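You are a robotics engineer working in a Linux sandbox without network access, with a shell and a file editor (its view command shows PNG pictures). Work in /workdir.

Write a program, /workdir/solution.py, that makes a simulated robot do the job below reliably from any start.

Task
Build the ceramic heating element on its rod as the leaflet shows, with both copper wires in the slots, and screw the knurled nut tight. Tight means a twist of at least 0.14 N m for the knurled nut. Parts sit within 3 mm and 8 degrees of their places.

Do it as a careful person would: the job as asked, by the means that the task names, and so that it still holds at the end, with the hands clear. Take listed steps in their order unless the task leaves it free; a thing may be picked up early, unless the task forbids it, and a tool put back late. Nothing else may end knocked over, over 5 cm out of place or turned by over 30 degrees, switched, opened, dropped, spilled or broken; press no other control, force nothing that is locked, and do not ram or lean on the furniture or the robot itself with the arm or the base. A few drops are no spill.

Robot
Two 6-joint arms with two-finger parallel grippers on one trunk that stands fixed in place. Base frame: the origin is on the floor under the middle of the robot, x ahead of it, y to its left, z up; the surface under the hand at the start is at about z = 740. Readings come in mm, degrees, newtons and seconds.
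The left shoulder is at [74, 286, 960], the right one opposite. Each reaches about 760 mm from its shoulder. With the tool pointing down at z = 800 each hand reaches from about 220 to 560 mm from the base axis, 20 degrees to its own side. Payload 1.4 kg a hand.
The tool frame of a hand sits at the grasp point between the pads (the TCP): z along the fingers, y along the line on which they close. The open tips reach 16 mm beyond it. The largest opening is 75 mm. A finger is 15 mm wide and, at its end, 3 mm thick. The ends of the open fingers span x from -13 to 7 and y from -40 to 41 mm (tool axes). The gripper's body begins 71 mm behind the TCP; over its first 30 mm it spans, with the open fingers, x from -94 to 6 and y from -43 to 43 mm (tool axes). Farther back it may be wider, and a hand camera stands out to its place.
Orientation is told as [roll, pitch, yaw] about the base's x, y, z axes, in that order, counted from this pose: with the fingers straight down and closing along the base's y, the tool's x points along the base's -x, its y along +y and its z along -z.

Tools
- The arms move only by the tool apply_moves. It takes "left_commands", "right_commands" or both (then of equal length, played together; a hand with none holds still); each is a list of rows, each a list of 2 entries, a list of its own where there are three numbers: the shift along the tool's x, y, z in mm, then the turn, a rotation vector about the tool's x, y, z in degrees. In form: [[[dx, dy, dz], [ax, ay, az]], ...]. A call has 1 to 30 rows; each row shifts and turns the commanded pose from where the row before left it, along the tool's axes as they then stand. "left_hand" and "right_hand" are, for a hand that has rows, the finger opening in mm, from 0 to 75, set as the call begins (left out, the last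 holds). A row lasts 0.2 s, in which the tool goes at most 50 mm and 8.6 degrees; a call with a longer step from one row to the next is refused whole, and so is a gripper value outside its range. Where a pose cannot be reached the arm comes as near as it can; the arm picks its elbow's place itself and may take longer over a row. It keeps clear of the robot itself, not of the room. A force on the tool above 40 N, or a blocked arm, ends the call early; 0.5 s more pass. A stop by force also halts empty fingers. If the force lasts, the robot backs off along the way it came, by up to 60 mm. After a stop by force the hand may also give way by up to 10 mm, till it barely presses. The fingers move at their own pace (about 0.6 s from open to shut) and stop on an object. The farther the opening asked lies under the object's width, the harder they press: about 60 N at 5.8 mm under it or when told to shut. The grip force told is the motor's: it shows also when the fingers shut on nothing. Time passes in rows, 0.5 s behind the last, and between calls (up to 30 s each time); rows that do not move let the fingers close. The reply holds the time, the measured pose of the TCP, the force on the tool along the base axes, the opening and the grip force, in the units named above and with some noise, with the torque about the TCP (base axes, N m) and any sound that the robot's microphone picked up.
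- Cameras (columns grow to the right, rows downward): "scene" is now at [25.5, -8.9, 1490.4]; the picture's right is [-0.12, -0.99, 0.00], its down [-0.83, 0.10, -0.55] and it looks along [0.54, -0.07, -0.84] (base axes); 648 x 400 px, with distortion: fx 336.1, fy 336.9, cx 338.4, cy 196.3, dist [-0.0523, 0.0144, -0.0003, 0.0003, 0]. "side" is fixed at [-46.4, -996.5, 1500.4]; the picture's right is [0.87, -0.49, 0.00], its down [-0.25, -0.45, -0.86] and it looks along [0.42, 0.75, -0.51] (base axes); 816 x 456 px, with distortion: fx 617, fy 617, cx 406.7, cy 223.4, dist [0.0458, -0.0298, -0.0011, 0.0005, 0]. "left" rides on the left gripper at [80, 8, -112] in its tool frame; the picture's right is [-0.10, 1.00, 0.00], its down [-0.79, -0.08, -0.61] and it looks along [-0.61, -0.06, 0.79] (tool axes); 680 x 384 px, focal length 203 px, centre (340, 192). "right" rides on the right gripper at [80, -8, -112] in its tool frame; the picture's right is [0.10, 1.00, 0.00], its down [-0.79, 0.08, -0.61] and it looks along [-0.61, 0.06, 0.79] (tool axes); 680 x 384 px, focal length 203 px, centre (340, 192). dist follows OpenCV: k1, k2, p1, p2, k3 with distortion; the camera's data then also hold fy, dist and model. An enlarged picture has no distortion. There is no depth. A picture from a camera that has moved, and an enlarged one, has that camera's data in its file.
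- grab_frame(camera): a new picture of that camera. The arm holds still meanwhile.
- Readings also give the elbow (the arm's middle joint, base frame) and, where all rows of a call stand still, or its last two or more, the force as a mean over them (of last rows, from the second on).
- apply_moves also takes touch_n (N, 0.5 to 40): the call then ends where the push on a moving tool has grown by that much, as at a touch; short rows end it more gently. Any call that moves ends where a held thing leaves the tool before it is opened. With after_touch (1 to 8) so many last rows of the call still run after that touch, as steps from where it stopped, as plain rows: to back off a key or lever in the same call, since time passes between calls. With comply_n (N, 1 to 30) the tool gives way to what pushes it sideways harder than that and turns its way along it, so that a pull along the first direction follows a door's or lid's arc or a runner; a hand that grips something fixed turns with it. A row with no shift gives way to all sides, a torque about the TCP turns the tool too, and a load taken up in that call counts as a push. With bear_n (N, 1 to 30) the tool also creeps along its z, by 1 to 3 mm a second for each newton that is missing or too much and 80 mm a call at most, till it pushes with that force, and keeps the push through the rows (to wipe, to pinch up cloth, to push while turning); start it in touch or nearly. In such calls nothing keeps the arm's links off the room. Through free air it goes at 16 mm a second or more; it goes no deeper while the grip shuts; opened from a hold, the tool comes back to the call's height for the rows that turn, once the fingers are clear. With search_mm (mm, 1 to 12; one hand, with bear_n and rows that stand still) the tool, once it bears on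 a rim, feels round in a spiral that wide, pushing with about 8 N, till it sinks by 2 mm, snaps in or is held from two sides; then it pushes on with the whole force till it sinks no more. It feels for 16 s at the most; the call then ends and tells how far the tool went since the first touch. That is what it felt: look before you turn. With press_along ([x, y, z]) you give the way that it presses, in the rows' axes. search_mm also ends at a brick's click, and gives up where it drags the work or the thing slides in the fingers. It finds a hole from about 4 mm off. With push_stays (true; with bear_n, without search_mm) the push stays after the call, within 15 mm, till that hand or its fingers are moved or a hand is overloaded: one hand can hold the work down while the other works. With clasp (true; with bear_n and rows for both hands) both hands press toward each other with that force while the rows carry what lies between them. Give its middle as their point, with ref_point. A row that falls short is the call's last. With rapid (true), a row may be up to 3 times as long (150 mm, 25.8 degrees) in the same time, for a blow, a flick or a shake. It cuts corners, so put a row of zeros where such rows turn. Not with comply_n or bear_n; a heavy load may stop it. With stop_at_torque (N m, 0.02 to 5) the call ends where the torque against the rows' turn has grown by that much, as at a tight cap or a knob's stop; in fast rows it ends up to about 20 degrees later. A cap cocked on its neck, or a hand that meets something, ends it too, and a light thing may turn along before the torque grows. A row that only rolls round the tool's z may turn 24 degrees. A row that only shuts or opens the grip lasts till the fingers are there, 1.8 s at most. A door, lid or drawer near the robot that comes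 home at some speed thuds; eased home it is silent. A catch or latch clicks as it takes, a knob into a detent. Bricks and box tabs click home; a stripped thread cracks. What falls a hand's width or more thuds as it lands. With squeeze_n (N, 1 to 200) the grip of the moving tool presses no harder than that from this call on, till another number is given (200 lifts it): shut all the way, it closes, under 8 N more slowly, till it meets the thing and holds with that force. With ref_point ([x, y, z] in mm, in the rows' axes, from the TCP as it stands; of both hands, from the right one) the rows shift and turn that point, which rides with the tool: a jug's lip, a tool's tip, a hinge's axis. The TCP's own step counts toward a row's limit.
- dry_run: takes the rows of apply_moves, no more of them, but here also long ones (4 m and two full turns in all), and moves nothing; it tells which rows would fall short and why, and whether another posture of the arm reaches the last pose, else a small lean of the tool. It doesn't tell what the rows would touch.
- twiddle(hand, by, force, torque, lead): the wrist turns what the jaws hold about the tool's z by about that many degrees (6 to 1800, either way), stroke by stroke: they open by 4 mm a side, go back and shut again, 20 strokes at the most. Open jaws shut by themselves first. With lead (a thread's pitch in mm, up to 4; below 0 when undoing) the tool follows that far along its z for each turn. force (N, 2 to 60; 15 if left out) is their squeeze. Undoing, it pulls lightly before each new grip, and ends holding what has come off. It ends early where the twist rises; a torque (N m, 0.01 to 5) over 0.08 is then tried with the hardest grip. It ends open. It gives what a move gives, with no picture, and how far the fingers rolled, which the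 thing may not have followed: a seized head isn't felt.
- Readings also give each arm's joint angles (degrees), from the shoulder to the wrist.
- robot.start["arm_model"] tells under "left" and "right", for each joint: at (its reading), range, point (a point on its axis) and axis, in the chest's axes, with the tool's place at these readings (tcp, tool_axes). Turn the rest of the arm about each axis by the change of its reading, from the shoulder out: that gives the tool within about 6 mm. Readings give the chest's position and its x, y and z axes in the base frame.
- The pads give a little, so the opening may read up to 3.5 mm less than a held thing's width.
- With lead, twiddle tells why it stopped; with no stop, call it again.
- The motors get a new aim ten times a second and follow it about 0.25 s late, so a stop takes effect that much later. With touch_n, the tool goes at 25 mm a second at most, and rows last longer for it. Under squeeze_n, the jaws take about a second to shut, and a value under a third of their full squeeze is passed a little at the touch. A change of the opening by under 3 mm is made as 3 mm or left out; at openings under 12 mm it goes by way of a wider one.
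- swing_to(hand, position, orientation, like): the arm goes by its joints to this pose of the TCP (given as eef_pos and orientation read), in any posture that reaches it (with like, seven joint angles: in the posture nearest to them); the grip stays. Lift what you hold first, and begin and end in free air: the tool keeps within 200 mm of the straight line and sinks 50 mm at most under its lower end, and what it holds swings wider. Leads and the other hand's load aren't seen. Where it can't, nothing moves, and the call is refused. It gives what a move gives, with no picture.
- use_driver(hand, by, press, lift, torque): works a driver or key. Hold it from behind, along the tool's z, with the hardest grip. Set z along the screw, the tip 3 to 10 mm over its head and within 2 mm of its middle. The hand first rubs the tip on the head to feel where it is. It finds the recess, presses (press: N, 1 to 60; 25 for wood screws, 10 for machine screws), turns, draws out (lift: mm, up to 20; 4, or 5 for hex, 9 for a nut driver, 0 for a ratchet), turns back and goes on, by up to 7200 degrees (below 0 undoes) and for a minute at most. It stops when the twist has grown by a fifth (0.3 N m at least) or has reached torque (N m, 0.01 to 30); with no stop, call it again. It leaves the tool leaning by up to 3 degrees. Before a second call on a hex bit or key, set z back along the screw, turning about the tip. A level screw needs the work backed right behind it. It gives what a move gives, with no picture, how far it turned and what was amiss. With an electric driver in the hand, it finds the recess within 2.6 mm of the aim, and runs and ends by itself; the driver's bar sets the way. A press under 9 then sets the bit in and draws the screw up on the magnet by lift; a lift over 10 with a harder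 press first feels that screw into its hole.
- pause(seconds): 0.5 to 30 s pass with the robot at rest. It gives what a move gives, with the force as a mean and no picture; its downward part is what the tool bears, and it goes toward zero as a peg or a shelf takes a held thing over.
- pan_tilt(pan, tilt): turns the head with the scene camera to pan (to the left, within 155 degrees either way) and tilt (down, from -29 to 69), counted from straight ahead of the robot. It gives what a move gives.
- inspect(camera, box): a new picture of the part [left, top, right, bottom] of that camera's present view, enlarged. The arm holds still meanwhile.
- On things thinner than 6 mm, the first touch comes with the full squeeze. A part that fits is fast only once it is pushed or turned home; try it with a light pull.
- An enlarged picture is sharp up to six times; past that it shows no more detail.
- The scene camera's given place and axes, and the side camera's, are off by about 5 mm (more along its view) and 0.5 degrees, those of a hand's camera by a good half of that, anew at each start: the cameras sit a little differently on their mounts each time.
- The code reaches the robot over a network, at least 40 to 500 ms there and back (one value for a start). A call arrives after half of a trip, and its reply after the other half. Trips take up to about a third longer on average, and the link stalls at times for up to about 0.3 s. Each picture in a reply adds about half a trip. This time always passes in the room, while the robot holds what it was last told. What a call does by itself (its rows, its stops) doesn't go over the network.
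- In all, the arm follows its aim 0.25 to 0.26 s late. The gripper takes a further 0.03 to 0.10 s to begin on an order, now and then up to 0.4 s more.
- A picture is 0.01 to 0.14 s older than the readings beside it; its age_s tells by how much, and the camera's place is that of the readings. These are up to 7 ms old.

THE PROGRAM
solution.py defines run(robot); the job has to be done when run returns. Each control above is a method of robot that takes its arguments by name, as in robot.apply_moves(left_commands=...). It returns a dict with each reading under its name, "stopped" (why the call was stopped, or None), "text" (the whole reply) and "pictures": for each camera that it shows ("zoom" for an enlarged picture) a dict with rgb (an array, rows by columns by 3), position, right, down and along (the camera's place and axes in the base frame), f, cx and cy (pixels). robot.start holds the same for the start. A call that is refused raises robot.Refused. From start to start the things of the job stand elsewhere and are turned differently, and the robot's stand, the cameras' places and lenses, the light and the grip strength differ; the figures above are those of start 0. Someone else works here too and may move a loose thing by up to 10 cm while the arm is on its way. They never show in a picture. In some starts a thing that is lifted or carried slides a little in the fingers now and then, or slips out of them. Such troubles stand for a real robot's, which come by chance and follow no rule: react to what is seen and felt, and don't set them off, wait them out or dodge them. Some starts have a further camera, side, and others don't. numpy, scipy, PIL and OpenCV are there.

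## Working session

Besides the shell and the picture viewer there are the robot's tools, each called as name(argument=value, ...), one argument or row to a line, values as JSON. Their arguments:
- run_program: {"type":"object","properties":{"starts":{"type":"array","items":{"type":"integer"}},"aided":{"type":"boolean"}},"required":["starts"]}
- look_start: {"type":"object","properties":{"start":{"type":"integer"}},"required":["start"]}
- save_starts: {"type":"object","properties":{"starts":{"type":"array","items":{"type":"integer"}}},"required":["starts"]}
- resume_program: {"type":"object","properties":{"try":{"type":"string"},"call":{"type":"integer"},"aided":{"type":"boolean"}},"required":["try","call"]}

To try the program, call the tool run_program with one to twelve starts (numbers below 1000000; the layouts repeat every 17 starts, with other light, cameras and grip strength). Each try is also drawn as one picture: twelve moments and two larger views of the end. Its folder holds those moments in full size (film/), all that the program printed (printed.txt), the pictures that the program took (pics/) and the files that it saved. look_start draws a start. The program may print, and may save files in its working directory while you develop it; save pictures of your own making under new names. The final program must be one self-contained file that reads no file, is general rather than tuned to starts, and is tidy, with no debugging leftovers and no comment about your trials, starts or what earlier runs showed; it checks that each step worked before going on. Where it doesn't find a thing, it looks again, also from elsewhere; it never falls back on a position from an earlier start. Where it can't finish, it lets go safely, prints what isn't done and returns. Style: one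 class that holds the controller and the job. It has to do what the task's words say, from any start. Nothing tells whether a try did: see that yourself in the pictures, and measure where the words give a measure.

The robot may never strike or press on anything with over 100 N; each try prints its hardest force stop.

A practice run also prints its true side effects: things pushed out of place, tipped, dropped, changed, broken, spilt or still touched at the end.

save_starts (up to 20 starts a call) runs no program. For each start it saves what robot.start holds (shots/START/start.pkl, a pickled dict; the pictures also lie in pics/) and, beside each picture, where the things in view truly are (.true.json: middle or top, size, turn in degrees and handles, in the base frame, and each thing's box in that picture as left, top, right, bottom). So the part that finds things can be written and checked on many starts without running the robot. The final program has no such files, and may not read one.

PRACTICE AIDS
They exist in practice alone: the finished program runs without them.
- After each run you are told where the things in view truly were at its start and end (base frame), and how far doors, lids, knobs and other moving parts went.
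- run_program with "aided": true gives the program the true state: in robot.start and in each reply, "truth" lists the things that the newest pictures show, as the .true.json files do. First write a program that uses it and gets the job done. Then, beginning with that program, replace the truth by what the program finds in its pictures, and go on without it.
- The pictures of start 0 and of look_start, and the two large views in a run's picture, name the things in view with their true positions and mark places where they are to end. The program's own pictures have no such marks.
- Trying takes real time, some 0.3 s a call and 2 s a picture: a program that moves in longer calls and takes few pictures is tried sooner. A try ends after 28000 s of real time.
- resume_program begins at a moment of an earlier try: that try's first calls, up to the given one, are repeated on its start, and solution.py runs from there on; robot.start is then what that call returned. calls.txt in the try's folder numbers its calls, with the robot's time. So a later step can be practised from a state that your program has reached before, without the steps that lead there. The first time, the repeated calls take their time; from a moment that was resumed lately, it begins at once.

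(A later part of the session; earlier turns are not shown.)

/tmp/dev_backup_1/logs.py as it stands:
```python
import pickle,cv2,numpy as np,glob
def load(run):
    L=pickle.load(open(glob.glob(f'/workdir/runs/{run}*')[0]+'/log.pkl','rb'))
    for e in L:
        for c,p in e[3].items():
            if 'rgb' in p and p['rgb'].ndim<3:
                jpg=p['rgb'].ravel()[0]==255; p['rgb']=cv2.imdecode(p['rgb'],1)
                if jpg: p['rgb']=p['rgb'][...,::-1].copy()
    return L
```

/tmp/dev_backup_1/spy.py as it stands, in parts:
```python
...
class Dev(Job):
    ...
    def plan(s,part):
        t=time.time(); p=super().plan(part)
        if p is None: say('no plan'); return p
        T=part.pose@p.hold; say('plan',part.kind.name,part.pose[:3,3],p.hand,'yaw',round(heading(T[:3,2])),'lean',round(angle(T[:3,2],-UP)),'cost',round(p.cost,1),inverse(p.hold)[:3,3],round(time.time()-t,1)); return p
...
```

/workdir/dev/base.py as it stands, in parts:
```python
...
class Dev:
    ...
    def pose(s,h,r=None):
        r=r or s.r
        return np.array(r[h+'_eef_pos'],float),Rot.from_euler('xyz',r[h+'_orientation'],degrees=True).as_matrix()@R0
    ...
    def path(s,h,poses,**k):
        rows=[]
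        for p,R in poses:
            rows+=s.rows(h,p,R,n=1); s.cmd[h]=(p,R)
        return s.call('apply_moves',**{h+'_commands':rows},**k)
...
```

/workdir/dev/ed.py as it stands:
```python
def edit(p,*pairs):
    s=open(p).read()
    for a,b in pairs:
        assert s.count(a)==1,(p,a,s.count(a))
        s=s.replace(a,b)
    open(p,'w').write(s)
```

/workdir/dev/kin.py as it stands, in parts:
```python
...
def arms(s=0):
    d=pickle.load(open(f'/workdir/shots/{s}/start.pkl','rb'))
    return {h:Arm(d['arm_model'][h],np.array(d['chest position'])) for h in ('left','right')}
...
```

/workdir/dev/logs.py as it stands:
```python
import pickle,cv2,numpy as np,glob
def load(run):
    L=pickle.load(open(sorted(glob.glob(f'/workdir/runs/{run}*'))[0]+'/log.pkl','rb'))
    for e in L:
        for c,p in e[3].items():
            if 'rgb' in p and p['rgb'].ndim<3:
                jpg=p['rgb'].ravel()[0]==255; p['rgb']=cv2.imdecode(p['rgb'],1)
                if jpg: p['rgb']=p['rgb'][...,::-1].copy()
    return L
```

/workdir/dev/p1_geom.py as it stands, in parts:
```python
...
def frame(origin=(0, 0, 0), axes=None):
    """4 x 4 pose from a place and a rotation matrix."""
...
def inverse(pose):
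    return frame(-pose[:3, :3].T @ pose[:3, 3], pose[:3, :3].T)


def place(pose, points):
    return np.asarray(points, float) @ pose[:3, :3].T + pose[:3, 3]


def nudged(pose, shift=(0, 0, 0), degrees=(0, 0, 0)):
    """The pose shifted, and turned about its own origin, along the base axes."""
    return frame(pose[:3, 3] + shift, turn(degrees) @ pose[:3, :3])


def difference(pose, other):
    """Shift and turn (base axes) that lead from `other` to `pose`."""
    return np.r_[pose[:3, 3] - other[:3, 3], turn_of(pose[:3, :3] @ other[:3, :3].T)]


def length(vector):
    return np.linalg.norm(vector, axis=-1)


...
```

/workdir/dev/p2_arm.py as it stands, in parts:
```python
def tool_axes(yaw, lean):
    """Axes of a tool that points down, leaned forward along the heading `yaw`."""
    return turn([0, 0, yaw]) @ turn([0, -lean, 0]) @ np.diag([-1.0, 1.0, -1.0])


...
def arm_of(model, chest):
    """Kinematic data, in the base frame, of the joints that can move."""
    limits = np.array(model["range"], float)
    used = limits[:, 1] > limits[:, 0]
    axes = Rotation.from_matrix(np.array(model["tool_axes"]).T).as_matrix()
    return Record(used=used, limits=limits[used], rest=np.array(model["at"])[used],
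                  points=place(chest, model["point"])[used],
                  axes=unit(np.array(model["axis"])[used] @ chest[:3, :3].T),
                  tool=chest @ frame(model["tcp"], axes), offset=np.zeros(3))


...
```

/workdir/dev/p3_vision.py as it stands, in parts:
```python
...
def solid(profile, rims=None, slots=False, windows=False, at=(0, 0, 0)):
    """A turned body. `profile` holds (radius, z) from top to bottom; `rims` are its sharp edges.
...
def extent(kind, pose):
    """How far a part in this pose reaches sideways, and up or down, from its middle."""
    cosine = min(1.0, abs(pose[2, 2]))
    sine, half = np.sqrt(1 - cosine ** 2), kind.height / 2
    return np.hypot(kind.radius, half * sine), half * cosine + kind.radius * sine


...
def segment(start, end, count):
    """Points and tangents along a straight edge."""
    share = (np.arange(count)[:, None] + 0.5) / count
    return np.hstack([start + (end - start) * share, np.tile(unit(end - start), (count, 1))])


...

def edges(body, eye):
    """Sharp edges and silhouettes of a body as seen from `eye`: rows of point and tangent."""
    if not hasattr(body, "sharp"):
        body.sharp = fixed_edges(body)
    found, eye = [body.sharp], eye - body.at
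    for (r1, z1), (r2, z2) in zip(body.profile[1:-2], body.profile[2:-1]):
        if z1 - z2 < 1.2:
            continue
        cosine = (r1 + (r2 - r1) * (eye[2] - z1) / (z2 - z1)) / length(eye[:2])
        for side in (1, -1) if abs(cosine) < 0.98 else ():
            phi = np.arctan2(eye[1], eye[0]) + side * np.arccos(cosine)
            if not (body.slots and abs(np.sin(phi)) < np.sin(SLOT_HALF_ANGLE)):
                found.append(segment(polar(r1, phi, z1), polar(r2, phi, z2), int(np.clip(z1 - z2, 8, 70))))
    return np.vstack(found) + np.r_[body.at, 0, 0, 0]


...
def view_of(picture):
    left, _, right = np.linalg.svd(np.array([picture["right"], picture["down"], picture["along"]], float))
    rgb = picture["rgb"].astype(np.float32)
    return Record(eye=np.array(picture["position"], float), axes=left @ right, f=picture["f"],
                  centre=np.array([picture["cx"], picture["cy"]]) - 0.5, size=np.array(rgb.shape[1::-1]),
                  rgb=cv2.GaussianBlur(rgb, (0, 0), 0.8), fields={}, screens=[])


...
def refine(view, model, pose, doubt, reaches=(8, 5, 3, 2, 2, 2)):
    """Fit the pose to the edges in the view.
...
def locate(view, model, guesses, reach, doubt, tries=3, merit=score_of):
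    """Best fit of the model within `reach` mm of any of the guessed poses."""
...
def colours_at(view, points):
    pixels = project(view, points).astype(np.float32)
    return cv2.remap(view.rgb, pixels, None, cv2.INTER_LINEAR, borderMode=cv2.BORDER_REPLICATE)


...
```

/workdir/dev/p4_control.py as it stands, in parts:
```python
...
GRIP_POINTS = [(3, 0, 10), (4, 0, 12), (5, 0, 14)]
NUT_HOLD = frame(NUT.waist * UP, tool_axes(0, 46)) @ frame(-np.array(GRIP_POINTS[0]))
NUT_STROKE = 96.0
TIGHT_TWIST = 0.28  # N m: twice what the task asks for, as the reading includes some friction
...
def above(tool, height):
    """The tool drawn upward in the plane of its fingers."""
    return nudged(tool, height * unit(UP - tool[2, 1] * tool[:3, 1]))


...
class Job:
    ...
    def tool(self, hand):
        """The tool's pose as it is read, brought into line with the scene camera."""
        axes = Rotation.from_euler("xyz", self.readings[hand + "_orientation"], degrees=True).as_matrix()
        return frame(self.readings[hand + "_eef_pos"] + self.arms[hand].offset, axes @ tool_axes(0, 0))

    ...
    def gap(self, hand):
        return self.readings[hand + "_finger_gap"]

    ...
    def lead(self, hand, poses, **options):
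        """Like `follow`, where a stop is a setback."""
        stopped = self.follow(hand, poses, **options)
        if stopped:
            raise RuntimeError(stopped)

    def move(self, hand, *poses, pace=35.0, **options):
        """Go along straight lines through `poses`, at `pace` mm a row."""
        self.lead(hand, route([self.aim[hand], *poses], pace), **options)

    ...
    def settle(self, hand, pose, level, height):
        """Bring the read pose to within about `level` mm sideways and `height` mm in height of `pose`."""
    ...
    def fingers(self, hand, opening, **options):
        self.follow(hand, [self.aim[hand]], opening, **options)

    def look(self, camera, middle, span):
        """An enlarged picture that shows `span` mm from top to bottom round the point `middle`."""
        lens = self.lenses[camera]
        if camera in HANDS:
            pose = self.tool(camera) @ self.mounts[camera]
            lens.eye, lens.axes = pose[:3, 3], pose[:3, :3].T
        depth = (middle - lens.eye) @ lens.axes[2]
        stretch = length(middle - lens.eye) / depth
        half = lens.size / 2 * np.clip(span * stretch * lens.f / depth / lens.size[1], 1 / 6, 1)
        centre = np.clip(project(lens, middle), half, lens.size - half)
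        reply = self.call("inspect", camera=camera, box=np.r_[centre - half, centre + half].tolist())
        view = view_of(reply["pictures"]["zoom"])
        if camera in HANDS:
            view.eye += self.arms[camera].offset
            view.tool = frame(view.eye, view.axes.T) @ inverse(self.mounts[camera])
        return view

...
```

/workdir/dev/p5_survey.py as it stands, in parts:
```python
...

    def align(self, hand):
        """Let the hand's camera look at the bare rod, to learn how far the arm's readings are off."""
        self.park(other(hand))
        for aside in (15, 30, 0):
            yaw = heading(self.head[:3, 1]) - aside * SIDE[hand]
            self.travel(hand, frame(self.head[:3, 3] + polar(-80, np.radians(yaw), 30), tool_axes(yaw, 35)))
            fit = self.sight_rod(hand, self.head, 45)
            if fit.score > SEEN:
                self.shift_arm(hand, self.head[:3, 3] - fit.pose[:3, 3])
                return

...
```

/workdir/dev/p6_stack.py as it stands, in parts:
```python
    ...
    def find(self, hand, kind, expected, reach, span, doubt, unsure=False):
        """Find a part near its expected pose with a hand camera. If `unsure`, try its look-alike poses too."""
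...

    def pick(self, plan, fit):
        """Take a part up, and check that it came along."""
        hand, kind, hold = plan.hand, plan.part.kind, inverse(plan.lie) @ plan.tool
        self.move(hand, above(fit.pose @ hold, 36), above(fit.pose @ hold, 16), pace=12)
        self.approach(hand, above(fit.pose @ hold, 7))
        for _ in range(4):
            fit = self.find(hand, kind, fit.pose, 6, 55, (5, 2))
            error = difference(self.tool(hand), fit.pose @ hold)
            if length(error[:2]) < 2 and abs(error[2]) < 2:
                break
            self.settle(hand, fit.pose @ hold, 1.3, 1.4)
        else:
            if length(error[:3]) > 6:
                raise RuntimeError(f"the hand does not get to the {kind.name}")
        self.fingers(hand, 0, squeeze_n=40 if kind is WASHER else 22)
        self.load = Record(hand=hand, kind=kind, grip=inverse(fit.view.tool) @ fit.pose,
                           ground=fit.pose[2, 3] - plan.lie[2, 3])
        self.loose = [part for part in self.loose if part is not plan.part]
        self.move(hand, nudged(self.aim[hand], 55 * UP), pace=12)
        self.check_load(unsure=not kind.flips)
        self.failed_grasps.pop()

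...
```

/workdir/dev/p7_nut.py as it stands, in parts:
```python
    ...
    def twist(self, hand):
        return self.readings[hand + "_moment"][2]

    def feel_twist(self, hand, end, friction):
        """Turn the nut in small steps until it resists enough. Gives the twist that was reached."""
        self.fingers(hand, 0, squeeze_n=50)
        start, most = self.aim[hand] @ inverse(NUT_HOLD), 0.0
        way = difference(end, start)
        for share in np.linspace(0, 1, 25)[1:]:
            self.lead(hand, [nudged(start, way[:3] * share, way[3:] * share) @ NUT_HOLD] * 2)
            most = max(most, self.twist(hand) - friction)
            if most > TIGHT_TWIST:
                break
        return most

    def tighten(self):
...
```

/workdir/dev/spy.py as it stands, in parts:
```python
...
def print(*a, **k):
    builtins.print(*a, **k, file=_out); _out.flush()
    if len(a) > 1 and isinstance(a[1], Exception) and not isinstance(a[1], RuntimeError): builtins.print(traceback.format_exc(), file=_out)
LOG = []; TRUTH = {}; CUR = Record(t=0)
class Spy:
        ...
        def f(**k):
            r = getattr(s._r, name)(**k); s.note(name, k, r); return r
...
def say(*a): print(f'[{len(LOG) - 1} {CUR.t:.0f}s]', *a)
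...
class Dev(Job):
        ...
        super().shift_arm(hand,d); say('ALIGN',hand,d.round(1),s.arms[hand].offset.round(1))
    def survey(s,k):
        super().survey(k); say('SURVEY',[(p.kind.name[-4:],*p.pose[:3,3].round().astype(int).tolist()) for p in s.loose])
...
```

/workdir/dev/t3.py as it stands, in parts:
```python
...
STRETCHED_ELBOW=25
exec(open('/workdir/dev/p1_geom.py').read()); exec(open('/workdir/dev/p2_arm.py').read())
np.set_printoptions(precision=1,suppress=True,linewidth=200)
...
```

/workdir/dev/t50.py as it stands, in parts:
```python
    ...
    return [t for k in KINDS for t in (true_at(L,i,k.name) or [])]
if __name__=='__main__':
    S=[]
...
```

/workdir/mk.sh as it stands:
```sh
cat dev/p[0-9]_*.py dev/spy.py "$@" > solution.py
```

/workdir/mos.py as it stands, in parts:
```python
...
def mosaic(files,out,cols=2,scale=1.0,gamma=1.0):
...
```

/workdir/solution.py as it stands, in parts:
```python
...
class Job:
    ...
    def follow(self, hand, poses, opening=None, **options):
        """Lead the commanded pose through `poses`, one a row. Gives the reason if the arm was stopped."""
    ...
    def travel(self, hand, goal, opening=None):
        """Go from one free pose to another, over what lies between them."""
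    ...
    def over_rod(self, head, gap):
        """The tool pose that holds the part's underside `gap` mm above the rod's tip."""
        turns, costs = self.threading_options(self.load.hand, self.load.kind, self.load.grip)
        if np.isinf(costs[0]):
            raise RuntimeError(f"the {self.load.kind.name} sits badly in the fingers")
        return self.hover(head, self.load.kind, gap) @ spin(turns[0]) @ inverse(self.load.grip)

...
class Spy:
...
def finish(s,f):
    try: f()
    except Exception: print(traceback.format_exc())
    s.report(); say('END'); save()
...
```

View /workdir/pics/m1.png

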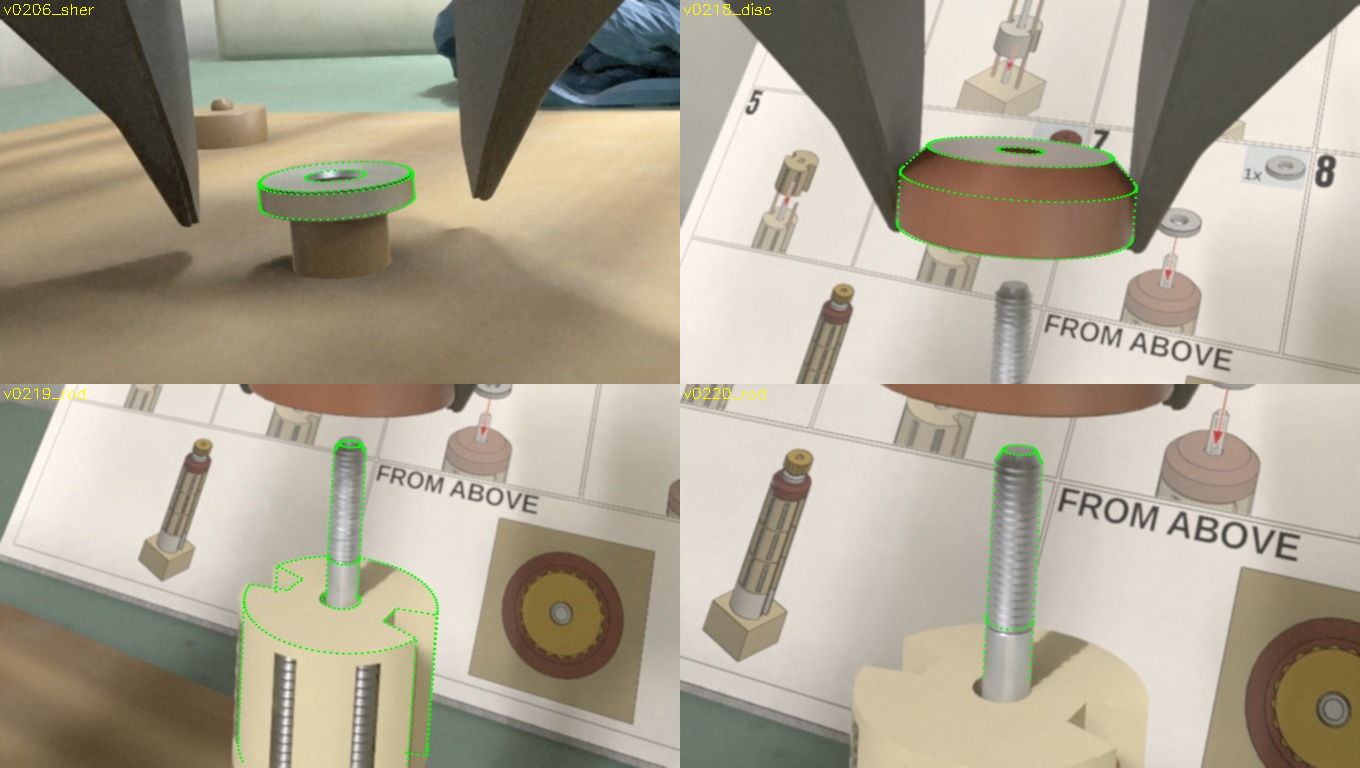

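```bash
cd /workdir && cat > dev/t55.py <<'E'
# collect hand views with open fingers near a part
import sys,re; sys.path.insert(0,'dev')
from lib import *
import glob
out=[]
for d in sorted(glob.glob('runs/02[567]_*')):
    try: L=pickle.load(open(d+'/log.pkl','rb'))
    except Exception: continue
    st=pickle.load(open(sorted(glob.glob(d+'/state_*.pkl'))[0],'rb')); Y={'left':[],'right':[]}; mine=[]; prev=None
    for line in open(d+'/out.txt'):
        m=re.match(r'\[(\d+) \d+s\] sight (\w) (.{6}) (\d+) sc (\S+) .*grip \[(.*?)\] gap (\S+)',line)
        if not m: continue
        hand='left' if m[2]=='l' else 'right'
        if m[4]=='8':
            Y[hand].append(float(m[6].split()[1]))
            if prev[4]=='6':
                for q in (prev,m): mine.append(dict(run=d[5:],i=int(q[1]),hand=hand,gap=float(q[7]),pic=L[int(q[1])][3]['zoom'],mount=st['mounts'][hand],kind=q[3],held=q is m))
        prev=m
    for r in mine: r['y']=np.median(Y[r['hand']])
    out+=mine
pickle.dump(out,open('data/fingers.pkl','wb')); print(len(out))
E
python3 dev/t55.py; cat > dev/t56.py <<'E'
import sys,re; sys.path.insert(0,'dev')
from lib import *
S=pickle.load(open('data/fingers.pkl','rb'))
def tv(r):
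    p=dict(r['pic']); p['rgb']=cv2.imdecode(p['rgb'],1)[...,::-1].copy(); v=view_of(p); v.eye=r['mount'][:3,3].copy(); v.axes=r['mount'][:3,:3].T.copy(); return v
if __name__=='__main__':
    ims=[]
    for r in [r for r in S if not r['held'] and r['kind']=='washer'][:8]:
        v=tv(r)
        for side in (1,-1):
            z,y=np.mgrid[-8:22:.1,-6:11:.1]
            P=np.dstack([7+0*y,side*(y+r['gap']/2)+r['y'],z]); im=colours_at(v,P); im=(255*(im/255)**.55).astype(np.uint8)[...,::-1].copy()
            cv2.line(im,(60,0),(60,300),(0,255,0),1); cv2.line(im,(0,240),(170,240),(0,255,0),1); cv2.putText(im,r['run'][-5:]+r['hand'][0]+str(side),(2,12),0,.4,(0,255,255)); ims.append(im)
    mosaic(ims,'pics/m1.png',8)
    for k in sorted({(r['run'],r['hand']) for r in S}): 
        g=[r['gap'] for r in S if (r['run'],r['hand'])==k and r['held'] and r['kind'] in('bobbin','spacer')]
        if g: print(round(np.median(g),1),end=' ')
E
python3 dev/t56.py
```

```text
446
34.8 34.6 34.4 34.6 35.1 34.6 34.5 34.6 35.0 34.8 34.4 34.8 34.3 34.5 34.5 34.4 34.6 34.9 34.8 34.8 34.8 35.5 34.6 34.6 34.5 34.5 34.5 34.5 35.2 35.0 35.0 34.9 34.5 34.8 34.8 34.7 35.0 35.0 34.3 34.6 34.8 34.8 35.2 34.6 34.7 34.8 34.3 34.8 33.8 34.6 34.5 34.6 34.4 34.6 
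```

View /workdir/pics/m1.png

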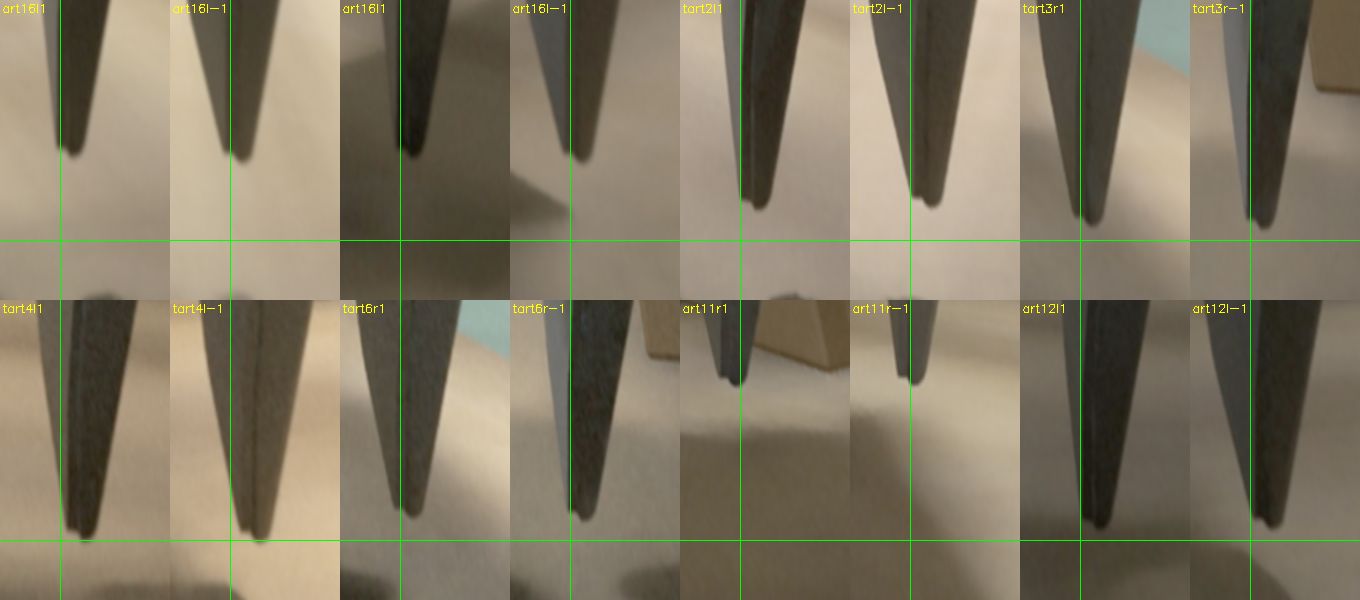

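```bash
cd /workdir && cat > dev/t57.py <<'E'
from t56 import *
from scipy.optimize import minimize
def tips(gap,C):
    body=solid([(0,0)]*4); corners=np.array(C)+[0,gap/2,0]
    body.sharp=np.vstack([segment(a*[1,s,1],b*[1,s,1],12) for s in (1,-1) for a,b in zip(corners,corners[1:])]); return [body]
def cs(p): return [(-4,0,p[0]),(5,p[1],p[2]),(5,p[3],16),(5,p[4],-2)]
U=[r for r in S if not r['held'] and r['gap']>50]; seen={}
for r in U: seen.setdefault((r['run'],r['hand']),r)
V=[(r,tv(r)) for r in list(seen.values())[::2]]
p=np.array([14.5,0,15,2.4,6.])
P=[locate(v,tips(r['gap'],cs(p)),[np.eye(4)],12,(6,.3,6)).pose for r,v in V]
def cost(p): return -np.mean([refine(v,tips(r['gap'],cs(p)),q,(6,.3,6),(3,2,2)).score for (r,v),q in zip(V,P)])
print(cost(p)); res=minimize(cost,p,method='Nelder-Mead',options=dict(maxfev=220,initial_simplex=np.vstack([p,p+np.diag([1,.3,.6,.3,.4])]))); print(res.fun,res.x); p=res.x
G={}
for r in [r for r in S if not r['held']]:
    v=tv(r); f=locate(v,tips(r['gap'],cs(p)),[np.eye(4)],12,(6,.3,6)); G.setdefault((r['run'],r['hand']),[]).append((*f.pose[:3,3],f.score,r['y'],r['gap']))
M=[]
for k,g in G.items():
    g=np.array(g); m=np.median(g,0); M.append(m); print(k[0][:3]+k[0][9:],k[1][0],m[:3].round(1),'y',round(m[4],1),'dev',np.abs(g[:,:3]-m[:3]).max().round(1),'sc %.2f'%g[:,3].min(),end=' | ' if k[1]=='left' else '\n')
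M=np.array(M); print(M.mean(0),M.std(0),np.std(M[:,1]-M[:,4]))
E
cd dev && sed -i "s#'data/fingers.pkl'#'/workdir/data/fingers.pkl'#" t56.py && cd .. && time python3 dev/t57.py | sed 's/  */ /g'
```

```text
-0.5981668710582029
-0.7292502844792088 [15.23 -0.11 14.65 2.74 6. ]
0250 l [ 0.2 -3.6 2.1] y -3.9 dev 0.1 sc 0.66 | 0250 r [-3.3 0.7 5.5] y 0.6 dev 0.1 sc 0.73
02516 l [ 0.1 -2.8 -4.2] y -3.0 dev 5.8 sc 0.32 | 02516 r [-4.2 3.4 8.2] y 4.3 dev 5.6 sc 0.62
0252 r [-1.1 -1. 1.2] y -1.1 dev 0.5 sc 0.82
0252 l [ 2.4 -1.1 -3.6] y -1.2 dev 0.3 sc 0.81 | 0253 r [-0.1 -2.8 2.4] y -3.0 dev 0.2 sc 0.77
0253 l [-0.5 0.5 1.4] y 0.5 dev 0.2 sc 0.84 | 0254 r [ 0.2 -0.4 1.2] y -0.4 dev 0.3 sc 0.64
0254 l [ 4.5 2.9 -4.3] y 3.2 dev 0.2 sc 0.75 | 0256 r [ 0.3 -1.9 1.1] y -2.1 dev 0.2 sc 0.80
0256 l [-1.8 -5.5 4.4] y -6.0 dev 0.4 sc 0.58 | 0257 l [-1.6 -0.4 2.2] y -0.3 dev 9.7 sc 0.34 | 0259 l [-0.3 -1.9 0.8] y -2.1 dev 0.1 sc 0.78 | 0259 r [-2. 0.4 1.9] y 0.4 dev 0.0 sc 0.85
0260 l [ 0.2 -3.5 2. ] y -3.9 dev 0.0 sc 0.68 | 0260 r [-3.2 0.6 5.3] y 0.7 dev 0.1 sc 0.75
02610 l [-3.6 -0.8 1.5] y -0.8 dev 2.2 sc 0.46 | 02610 r [ 1.7 0.4 -2. ] y 0.4 dev 0.0 sc 0.89
02611 r [-3.9 -0.4 -5.1] y -0.5 dev 0.3 sc 0.73
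02611 l [ 2.1 -0.7 -2.7] y -0.8 dev 0.1 sc 0.85 | 02612 r [ 4.3 2.2 -4.7] y 3.3 dev 3.0 sc 0.53
02612 l [ 2.5 -2.7 -1.8] y -2.9 dev 0.3 sc 0.71 | 02613 r [-2.8 0.7 2.9] y 0.9 dev 0.1 sc 0.75
02613 l [ 2. 0.7 -8.2] y 0.8 dev 0.2 sc 0.61 | 02614 l [-1.1 0.3 1. ] y 0.3 dev 0.1 sc 0.84 | 02614 r [-0.8 -0.1 0.3] y -0.1 dev 0.0 sc 0.86
02615 l [-1.4 -0.7 2. ] y -0.7 dev 2.4 sc 0.58 | 02615 r [2.1 2.7 0.1] y 3.0 dev 0.1 sc 0.70
0263 r [-0. -2.8 2.3] y -3.0 dev 0.4 sc 0.76
0263 l [-0.6 0.5 1.5] y 0.6 dev 0.3 sc 0.68 | 0267 l [-1.4 -0.3 2.6] y -0.3 dev 0.3 sc 0.81 | 0267 r [4.5 0.9 1.8] y 1.0 dev 0.5 sc 0.62
0268 l [ 3.1 -1.7 -2.2] y -1.9 dev 0.2 sc 0.73 | 0268 r [-2.1 -0.1 2.9] y -0.0 dev 0.3 sc 0.87
0269 l [-0.3 -1.9 0.9] y -2.1 dev 0.7 sc 0.75 | 0269 r [-2. 0.4 1.9] y 0.4 dev 1.1 sc 0.51
027204 l [ 0.8 -2.6 -0.2] y -2.8 dev 0.1 sc 0.76 | 027204 r [-0.4 1.4 3.1] y 1.5 dev 0.4 sc 0.65
027205 l [-0. -2.5 1.5] y -2.7 dev 0.5 sc 0.67 | 027205 r [0.6 0.2 3.6] y 0.2 dev 0.2 sc 0.80
027206 r [-3.3 1.9 4.2] y 2.1 dev 0.3 sc 0.72
027208 r [ 0.1 -1.5 -2.3] y -1.7 dev 0.6 sc 0.72
027208 l [-5.6 0. 4.6] y 0.1 dev 0.3 sc 0.84 | 027209 r [ 2.8 1.4 -2.1] y 1.5 dev 0.5 sc 0.76
027209 l [-0.2 -2.8 1.1] y -3.0 dev 0.9 sc 0.61 | 027210 l [ 0.7 -1.6 -2.3] y -1.9 dev 0.3 sc 0.59 | 027210 r [-3.5 -0.2 3.2] y -0.2 dev 0.1 sc 0.86
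027214 l [-1.2 -1.4 5.5] y -1.5 dev 0.8 sc 0.48 | 027214 r [0.6 3.8 2. ] y 4.4 dev 0.0 sc 0.72
027216 r [ 5.3 0.7 -5.5] y 0.9 dev 0.4 sc 0.63
027216 l [-2.2 -7.1 2.6] y -7.9 dev 1.0 sc 0.58 | 027217 r [-1.1 -0.1 -0. ] y -0.1 dev 0.5 sc 0.84
027217 l [ 3.6 -2.3 -7. ] y -3.0 dev 0.3 sc 0.65 | 027218 l [-2. -2.4 2.8] y -2.6 dev 0.3 sc 0.74 | 027218 r [ 0.1 3.1 -0.7] y 3.5 dev 0.2 sc 0.69
027219 l [-2.2 0.9 0. ] y 0.9 dev 0.1 sc 0.78 | 027219 r [ 1.4 3. -0.4] y 3.3 dev 0.2 sc 0.65
027220 l [-1.2 -2.7 5.5] y -2.9 dev 0.4 sc 0.75 | 027220 r [ 0.1 -0. 2.3] y -0.1 dev 0.6 sc 0.66
[-0.24 -0.5 0.73 0.78 -0.53 54.74] [2.3 2.09 3.24 0.08 2.36 2.93] 0.3029126369970871
real	0m24.669s
user	0m24.339s
sys	0m0.492s
```

```bash
cd /workdir && sed -i 's/(6,.3,6)/(20,1,30)/g; s/np.eye(4)\],12,/np.eye(4)],15,/g; s/^p=np.array.*/p=np.array([15.2,-.1,14.7,2.7,6.])/' dev/t57.py && python3 - <<'E'
s=open('/workdir/dev/t57.py').read()
s=s[:s.index('M=[]')]+'''M=[]
for k,g in G.items():
    g=np.array(g); m=np.median(g,0); M.append(m)
    if np.abs(g[:,:3]-m[:3]).max()>1 or g[:,3].min()<.65: print(k,g[:,[0,1,2,3,5]].round(2).tolist())
M=np.array(M); print(M.mean(0),M.std(0),np.abs(M).max(0),np.std(M[:,1]-M[:,4]))
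'''
open('/workdir/dev/t57.py','w').write(s)
E
python3 dev/t57.py | sed 's/  */ /g'
```

```text
-0.8006226746217673
-0.818282792061005 [15.43 -0.17 14.57 2.71 5.98]
('025_start16', 'left') [[-7.54, -7.03, 11.61, 0.41, 56.0], [0.21, -2.88, -4.39, 0.79, 56.4], [0.17, -2.91, -4.34, 0.78, 57.2], [0.05, -2.88, -4.14, 0.73, 56.1], [0.16, -2.85, -4.25, 0.74, 57.1], [-0.02, -3.0, -4.05, 0.75, 56.4], [0.32, -2.84, -4.6, 0.74, 41.8], [0.04, -2.97, -4.11, 0.76, 42.4]]
('025_start16', 'right') [[-1.02, 3.97, 2.7, 0.68, 56.0], [-0.79, 3.91, 2.37, 0.77, 57.3], [-7.92, 2.73, 14.48, 0.66, 45.9]]
('025_start6', 'left') [[-1.7, -5.56, 4.4, 0.64, 56.0], [-1.33, -5.49, 3.8, 0.7, 55.2], [-1.63, -5.51, 4.32, 0.68, 56.2], [-1.65, -5.54, 4.33, 0.64, 56.4]]
('025_start7', 'left') [[-2.26, -0.11, 4.12, 0.42, 56.1], [-1.44, -0.35, 2.67, 0.9, 55.1], [-1.13, -0.29, 2.08, 0.86, 55.8]]
('026_start10', 'left') [[-3.52, -0.78, 1.35, 0.83, 55.9], [-3.49, -0.78, 1.26, 0.85, 55.9], [-3.6, -0.82, 1.48, 0.82, 56.3], [-10.33, 0.93, 12.94, 0.51, 55.9], [-3.47, -0.79, 1.26, 0.86, 55.9]]
('026_start12', 'right') [[1.9, 1.66, -6.86, 0.46, 56.0], [2.78, 3.09, -2.12, 0.75, 47.1]]
('026_start13', 'left') [[2.15, 0.75, -8.51, 0.83, 56.0], [2.03, 0.66, -8.32, 0.82, 56.0], [1.91, 0.73, -8.12, 0.65, 55.8], [2.21, 0.77, -8.56, 0.77, 56.4]]
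('026_start15', 'left') [[0.18, 0.0, -0.31, 0.61, 56.1], [-1.35, -0.68, 1.96, 0.84, 56.4], [-1.29, -0.71, 1.87, 0.9, 56.1]]
('026_start7', 'right') [[4.53, 0.88, 1.78, 0.75, 56.1], [8.91, -1.05, -6.36, 0.56, 55.8], [4.43, 0.96, 1.99, 0.71, 42.2], [4.73, 0.92, 1.37, 0.73, 46.6]]
('026_start9', 'right') [[-1.91, 0.47, 1.78, 0.84, 56.1], [-1.88, 0.46, 1.71, 0.88, 55.8], [-1.64, 0.39, 1.24, 0.86, 41.7], [-2.0, 0.55, 2.63, 0.64, 45.6], [-1.89, 0.47, 1.72, 0.85, 45.9]]
('027_start204', 'right') [[-0.27, 1.5, 2.89, 0.86, 56.0], [-2.09, 2.27, 5.77, 0.6, 55.7], [-0.19, 1.39, 2.89, 0.79, 56.0], [-0.18, 1.47, 2.79, 0.84, 56.4], [-0.18, 1.44, 2.71, 0.83, 42.0], [-0.08, 1.44, 2.54, 0.86, 45.6]]
('027_start214', 'left') [[-1.21, -1.52, 5.51, 0.79, 56.1], [-1.19, -1.49, 5.49, 0.81, 56.1], [-0.9, -1.47, 5.01, 0.83, 56.3], [-0.86, -1.53, 4.9, 0.55, 56.1], [-1.19, -1.5, 5.47, 0.83, 56.1], [-1.0, -1.52, 5.12, 0.82, 43.6], [-0.8, -1.49, 4.72, 0.84, 45.5]]
('027_start216', 'left') [[-2.69, -7.53, 4.0, 0.61, 55.9], [-1.8, -7.0, 2.03, 0.63, 55.9], [-2.48, -7.23, 3.11, 0.59, 55.9], [-1.66, -7.21, 1.8, 0.62, 46.2]]
[-0.11 -0.51 0.49 0.82 -0.53 54.74] [2.22 2.16 3.11 0.07 2.36 2.93] [ 5.59 7.22 8.42 0.9 7.9 57.6 ] 0.22720950777399482
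```

```bash
cd /workdir && python3 - <<'E'
import sys; sys.path.insert(0,'dev')
from ed import edit
edit('dev/p3_vision.py',('''def edges(body, eye):''','''def fingertips(gap):
    """The outline of the open fingers' ends as their own camera sees it, in the tool's frame."""
    body = solid([(0, 0)] * 4)
    corners = np.array([(-4, 0, 15.4), (5, -0.15, 14.6), (5, 2.7, 16), (5, 6, -2)]) + [0, gap / 2, 0]
    body.sharp = np.vstack([segment(start * [1, side, 1], end * [1, side, 1], 12)
                            for side in (1, -1) for start, end in zip(corners, corners[1:])])
    return [body]


def edges(body, eye):'''))
edit('dev/p2_arm.py',('offset=np.zeros(3))','offset=np.zeros(3), squint=np.zeros(3))'))
edit('dev/p4_control.py',('''            view.eye += self.arms[camera].offset
''','''            view.eye += self.arms[camera].offset - self.tool(camera)[:3, :3] @ self.arms[camera].squint
'''))
edit('dev/p5_survey.py',('''    def align(self, hand):''','''    def calibrate(self, hand):
        """Let the hand's camera look at its own fingertips, to learn how far it sits off its given place."""
        shifts = []
        for opening in (64, 52, 40, 58, 46):
            self.fingers(hand, opening)
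            view = self.look(hand, place(self.tool(hand), GRIP_POINTS[0]), 58)
            guesses = [view.tool, nudged(view.tool, 3 * view.axes[2])]
            fit = locate(view, fingertips(self.gap(hand)), guesses, 15, (20, 1, 30), 6)
            if fit.score > 0.5:
                shift = place(inverse(view.tool), fit.pose[:3, 3])
                if any(length(shift - earlier) < 1.5 for earlier in shifts):
                    self.arms[hand].squint += shift
                    self.mounts[hand] = nudged(self.mounts[hand], -shift)
                    return
                shifts.append(shift)

    def align(self, hand):'''),
('''tool_axes(yaw, 35)))
            fit = self.sight_rod''','''tool_axes(yaw, 35)))
            self.calibrate(hand)
            self.fingers(hand, 75)
            fit = self.sight_rod'''))
s=open('dev/p6_stack.py').read()
a=s.index('    def pick(self'); b=s.index('        self.fingers(hand, 0, squeeze_n=40')
s=s[:a]+'''    def close_in(self, plan, fit, height, slack):
        """Bring the open hand, by sight, to within `slack` mm of a pose `height` mm above its grasp.

        Gives the last fit, with the distance that is left as its `miss`.
        """
        hand, hold = plan.hand, inverse(plan.lie) @ plan.tool
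        for _ in range(3):
            arrived = self.settle(hand, above(fit.pose @ hold, height), 0.65 * slack, 0.7 * slack)
            fit = self.find(hand, plan.part.kind, fit.pose, 8, 60, (5, 2))
            error = difference(self.tool(hand), above(fit.pose @ hold, height))
            fit.miss = max(length(error[:2]), abs(error[2]))
            if fit.miss < slack or not arrived:
                break
        return fit

    def pick(self, plan, fit):
        """Centre the fingers over a part, lower them round it, take it up, and check that it came along."""
        hand, kind = plan.hand, plan.part.kind
        clear = extent(kind, fit.pose)[1] + 14
        for _ in range(3):
            self.move(hand, above(fit.pose @ inverse(plan.lie) @ plan.tool, clear + 8), pace=12)
            fit = self.close_in(plan, fit, clear, 4.5)
            free_sag = self.sag[hand].copy()
            fit = self.close_in(plan, fit, 0, 2)
            if fit.miss < 4.5:
                break
            self.sag[hand] = free_sag
        else:
            raise RuntimeError(f"the hand does not get to the {kind.name}")
'''+s[b:]
open('dev/p6_stack.py','w').write(s)
edit('dev/p7_nut.py',('''        start, most = self.aim[hand] @ inverse(NUT_HOLD), 0.0
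        way = difference(end, start)
        for share in np.linspace(0, 1, 25)[1:]:
            self.lead(hand, [nudged(start, way[:3] * share, way[3:] * share) @ NUT_HOLD] * 2)
            most = max(most, self.twist(hand) - friction)
            if most > TIGHT_TWIST:
                break
        return most
''','''        start, share, most = self.aim[hand] @ inverse(NUT_HOLD), 0.0, 0.0
        way = difference(end, start)
        while share < 0.99 and most <= TIGHT_TWIST:
            share += (2 if most > TIGHT_TWIST / 2 else 4) / NUT_STROKE
            self.lead(hand, [nudged(start, way[:3] * share, way[3:] * share) @ NUT_HOLD] * 2)
            most = max(most, self.twist(hand) - friction)
        return most
'''))
edit('dev/spy.py',('''    def survey(s,k):''','''    def calibrate(s,h):
        n=len(LOG); super().calibrate(h); say('CALIB',h,len(LOG)-n,s.arms[h].squint.round(1))
    def survey(s,k):'''))
E
python3 seg.py 027_start220 322 342 | sed 's/  */ /g' | cut -c1-150
```

```text
[322 521s] sight r washer 8 sc 0.58 ag 0.50 [ 0. -0. 0. -0. -0.1 0. ] grip [ 2.7 -0. 9.8] gap 19.2 [(519, -50, 908, -146, 2)]
[322 521s] ENTER thick washer True [ 0.7 -0.5 -7.2]
[323 522s] lower [ 2.4 30. ] True [516.6 -51.2 914.2] lag 9.9 [0.6, 0.7, 1.4]
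[325 524s] ALIGN right [ 0.6 0.4 -0.5] [-2.1 -2.8 -1.5]
[327 528s] SEAT thick washer 0.59 off 1.7 [ 1.3 0.1 1. -0.3 -6.6 0. ] [(519, -51, 898, -146, 0)] [(519, -50, 833, -90, 0)]
[327 528s] STEP 6
[328 528s] PLAN knurled nut [ 499. -325. 755.] right direct yaw 0 lean 0 cost 8.5 [ 7. 0. 15.] 2.2
[330 533s] sight r ed nut 30 sc 0.67 ag 0.54 [-8.3 -6.1 -6.8 -0.1 -0.4 -0.8] grip [ 1.1 -10.7 74. ] gap 45.8 [(494, -330, 752, -4, 65)]
[333 539s] sight r ed nut 6 sc 0.62 ag 0.67 [-0.4 -0.8 0.4 0.1 -0.3 -0.5] grip [ 5.5 -0.1 23. ] gap 45.8 [(494, -330, 752, -4, 65)]
[339 560s] settle 6 True [ 1.4 -0.1 2.2 0.2 -0.3 -0. ]
[340 560s] sight r ed nut 6 sc 0.61 ag 0.67 [-0.3 0.1 -1. -0.3 0.2 0.1] grip [ 6.8 -1.8 17.8] gap 45.8 [(494, -330, 752, -3, 64)]
```

```bash
cd /workdir && cat > dev/drop.py <<'E'
class Drop(Dev):
    dropped=set()
    def thread(s):
        if s.stacked in s.dropped or s.stacked==2: return super().thread()
        s.dropped.add(s.stacked); orig=s.lead
        def lead(hand,poses,**o):
            k=RNG.integers(0,len(poses)-1)
            if k: orig(hand,poses[:k])
            s.follow(hand,poses[k:k+4],2*s.load.kind.radius+8)
            raise RuntimeError(f'DROP {s.load.kind.name} row {k} of {len(poses)} at {poses[k][:3,3].round()}')
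        s.lead=lead
        try: s.travel(s.load.hand,s.over_rod(s.head,32))
        finally: del s.lead
    def tighten(s): s.tight=True
def run(robot):
    global RNG
    RNG=np.random.default_rng(int(abs(sum(robot.start['pictures']['scene']['position']))*100))
    s=Drop(Spy(robot)); finish(s,s.work)
E
sh mk.sh dev/drop.py && python3 -c "compile(open('solution.py').read(),'s','exec')"
```

```text
(no output)
```

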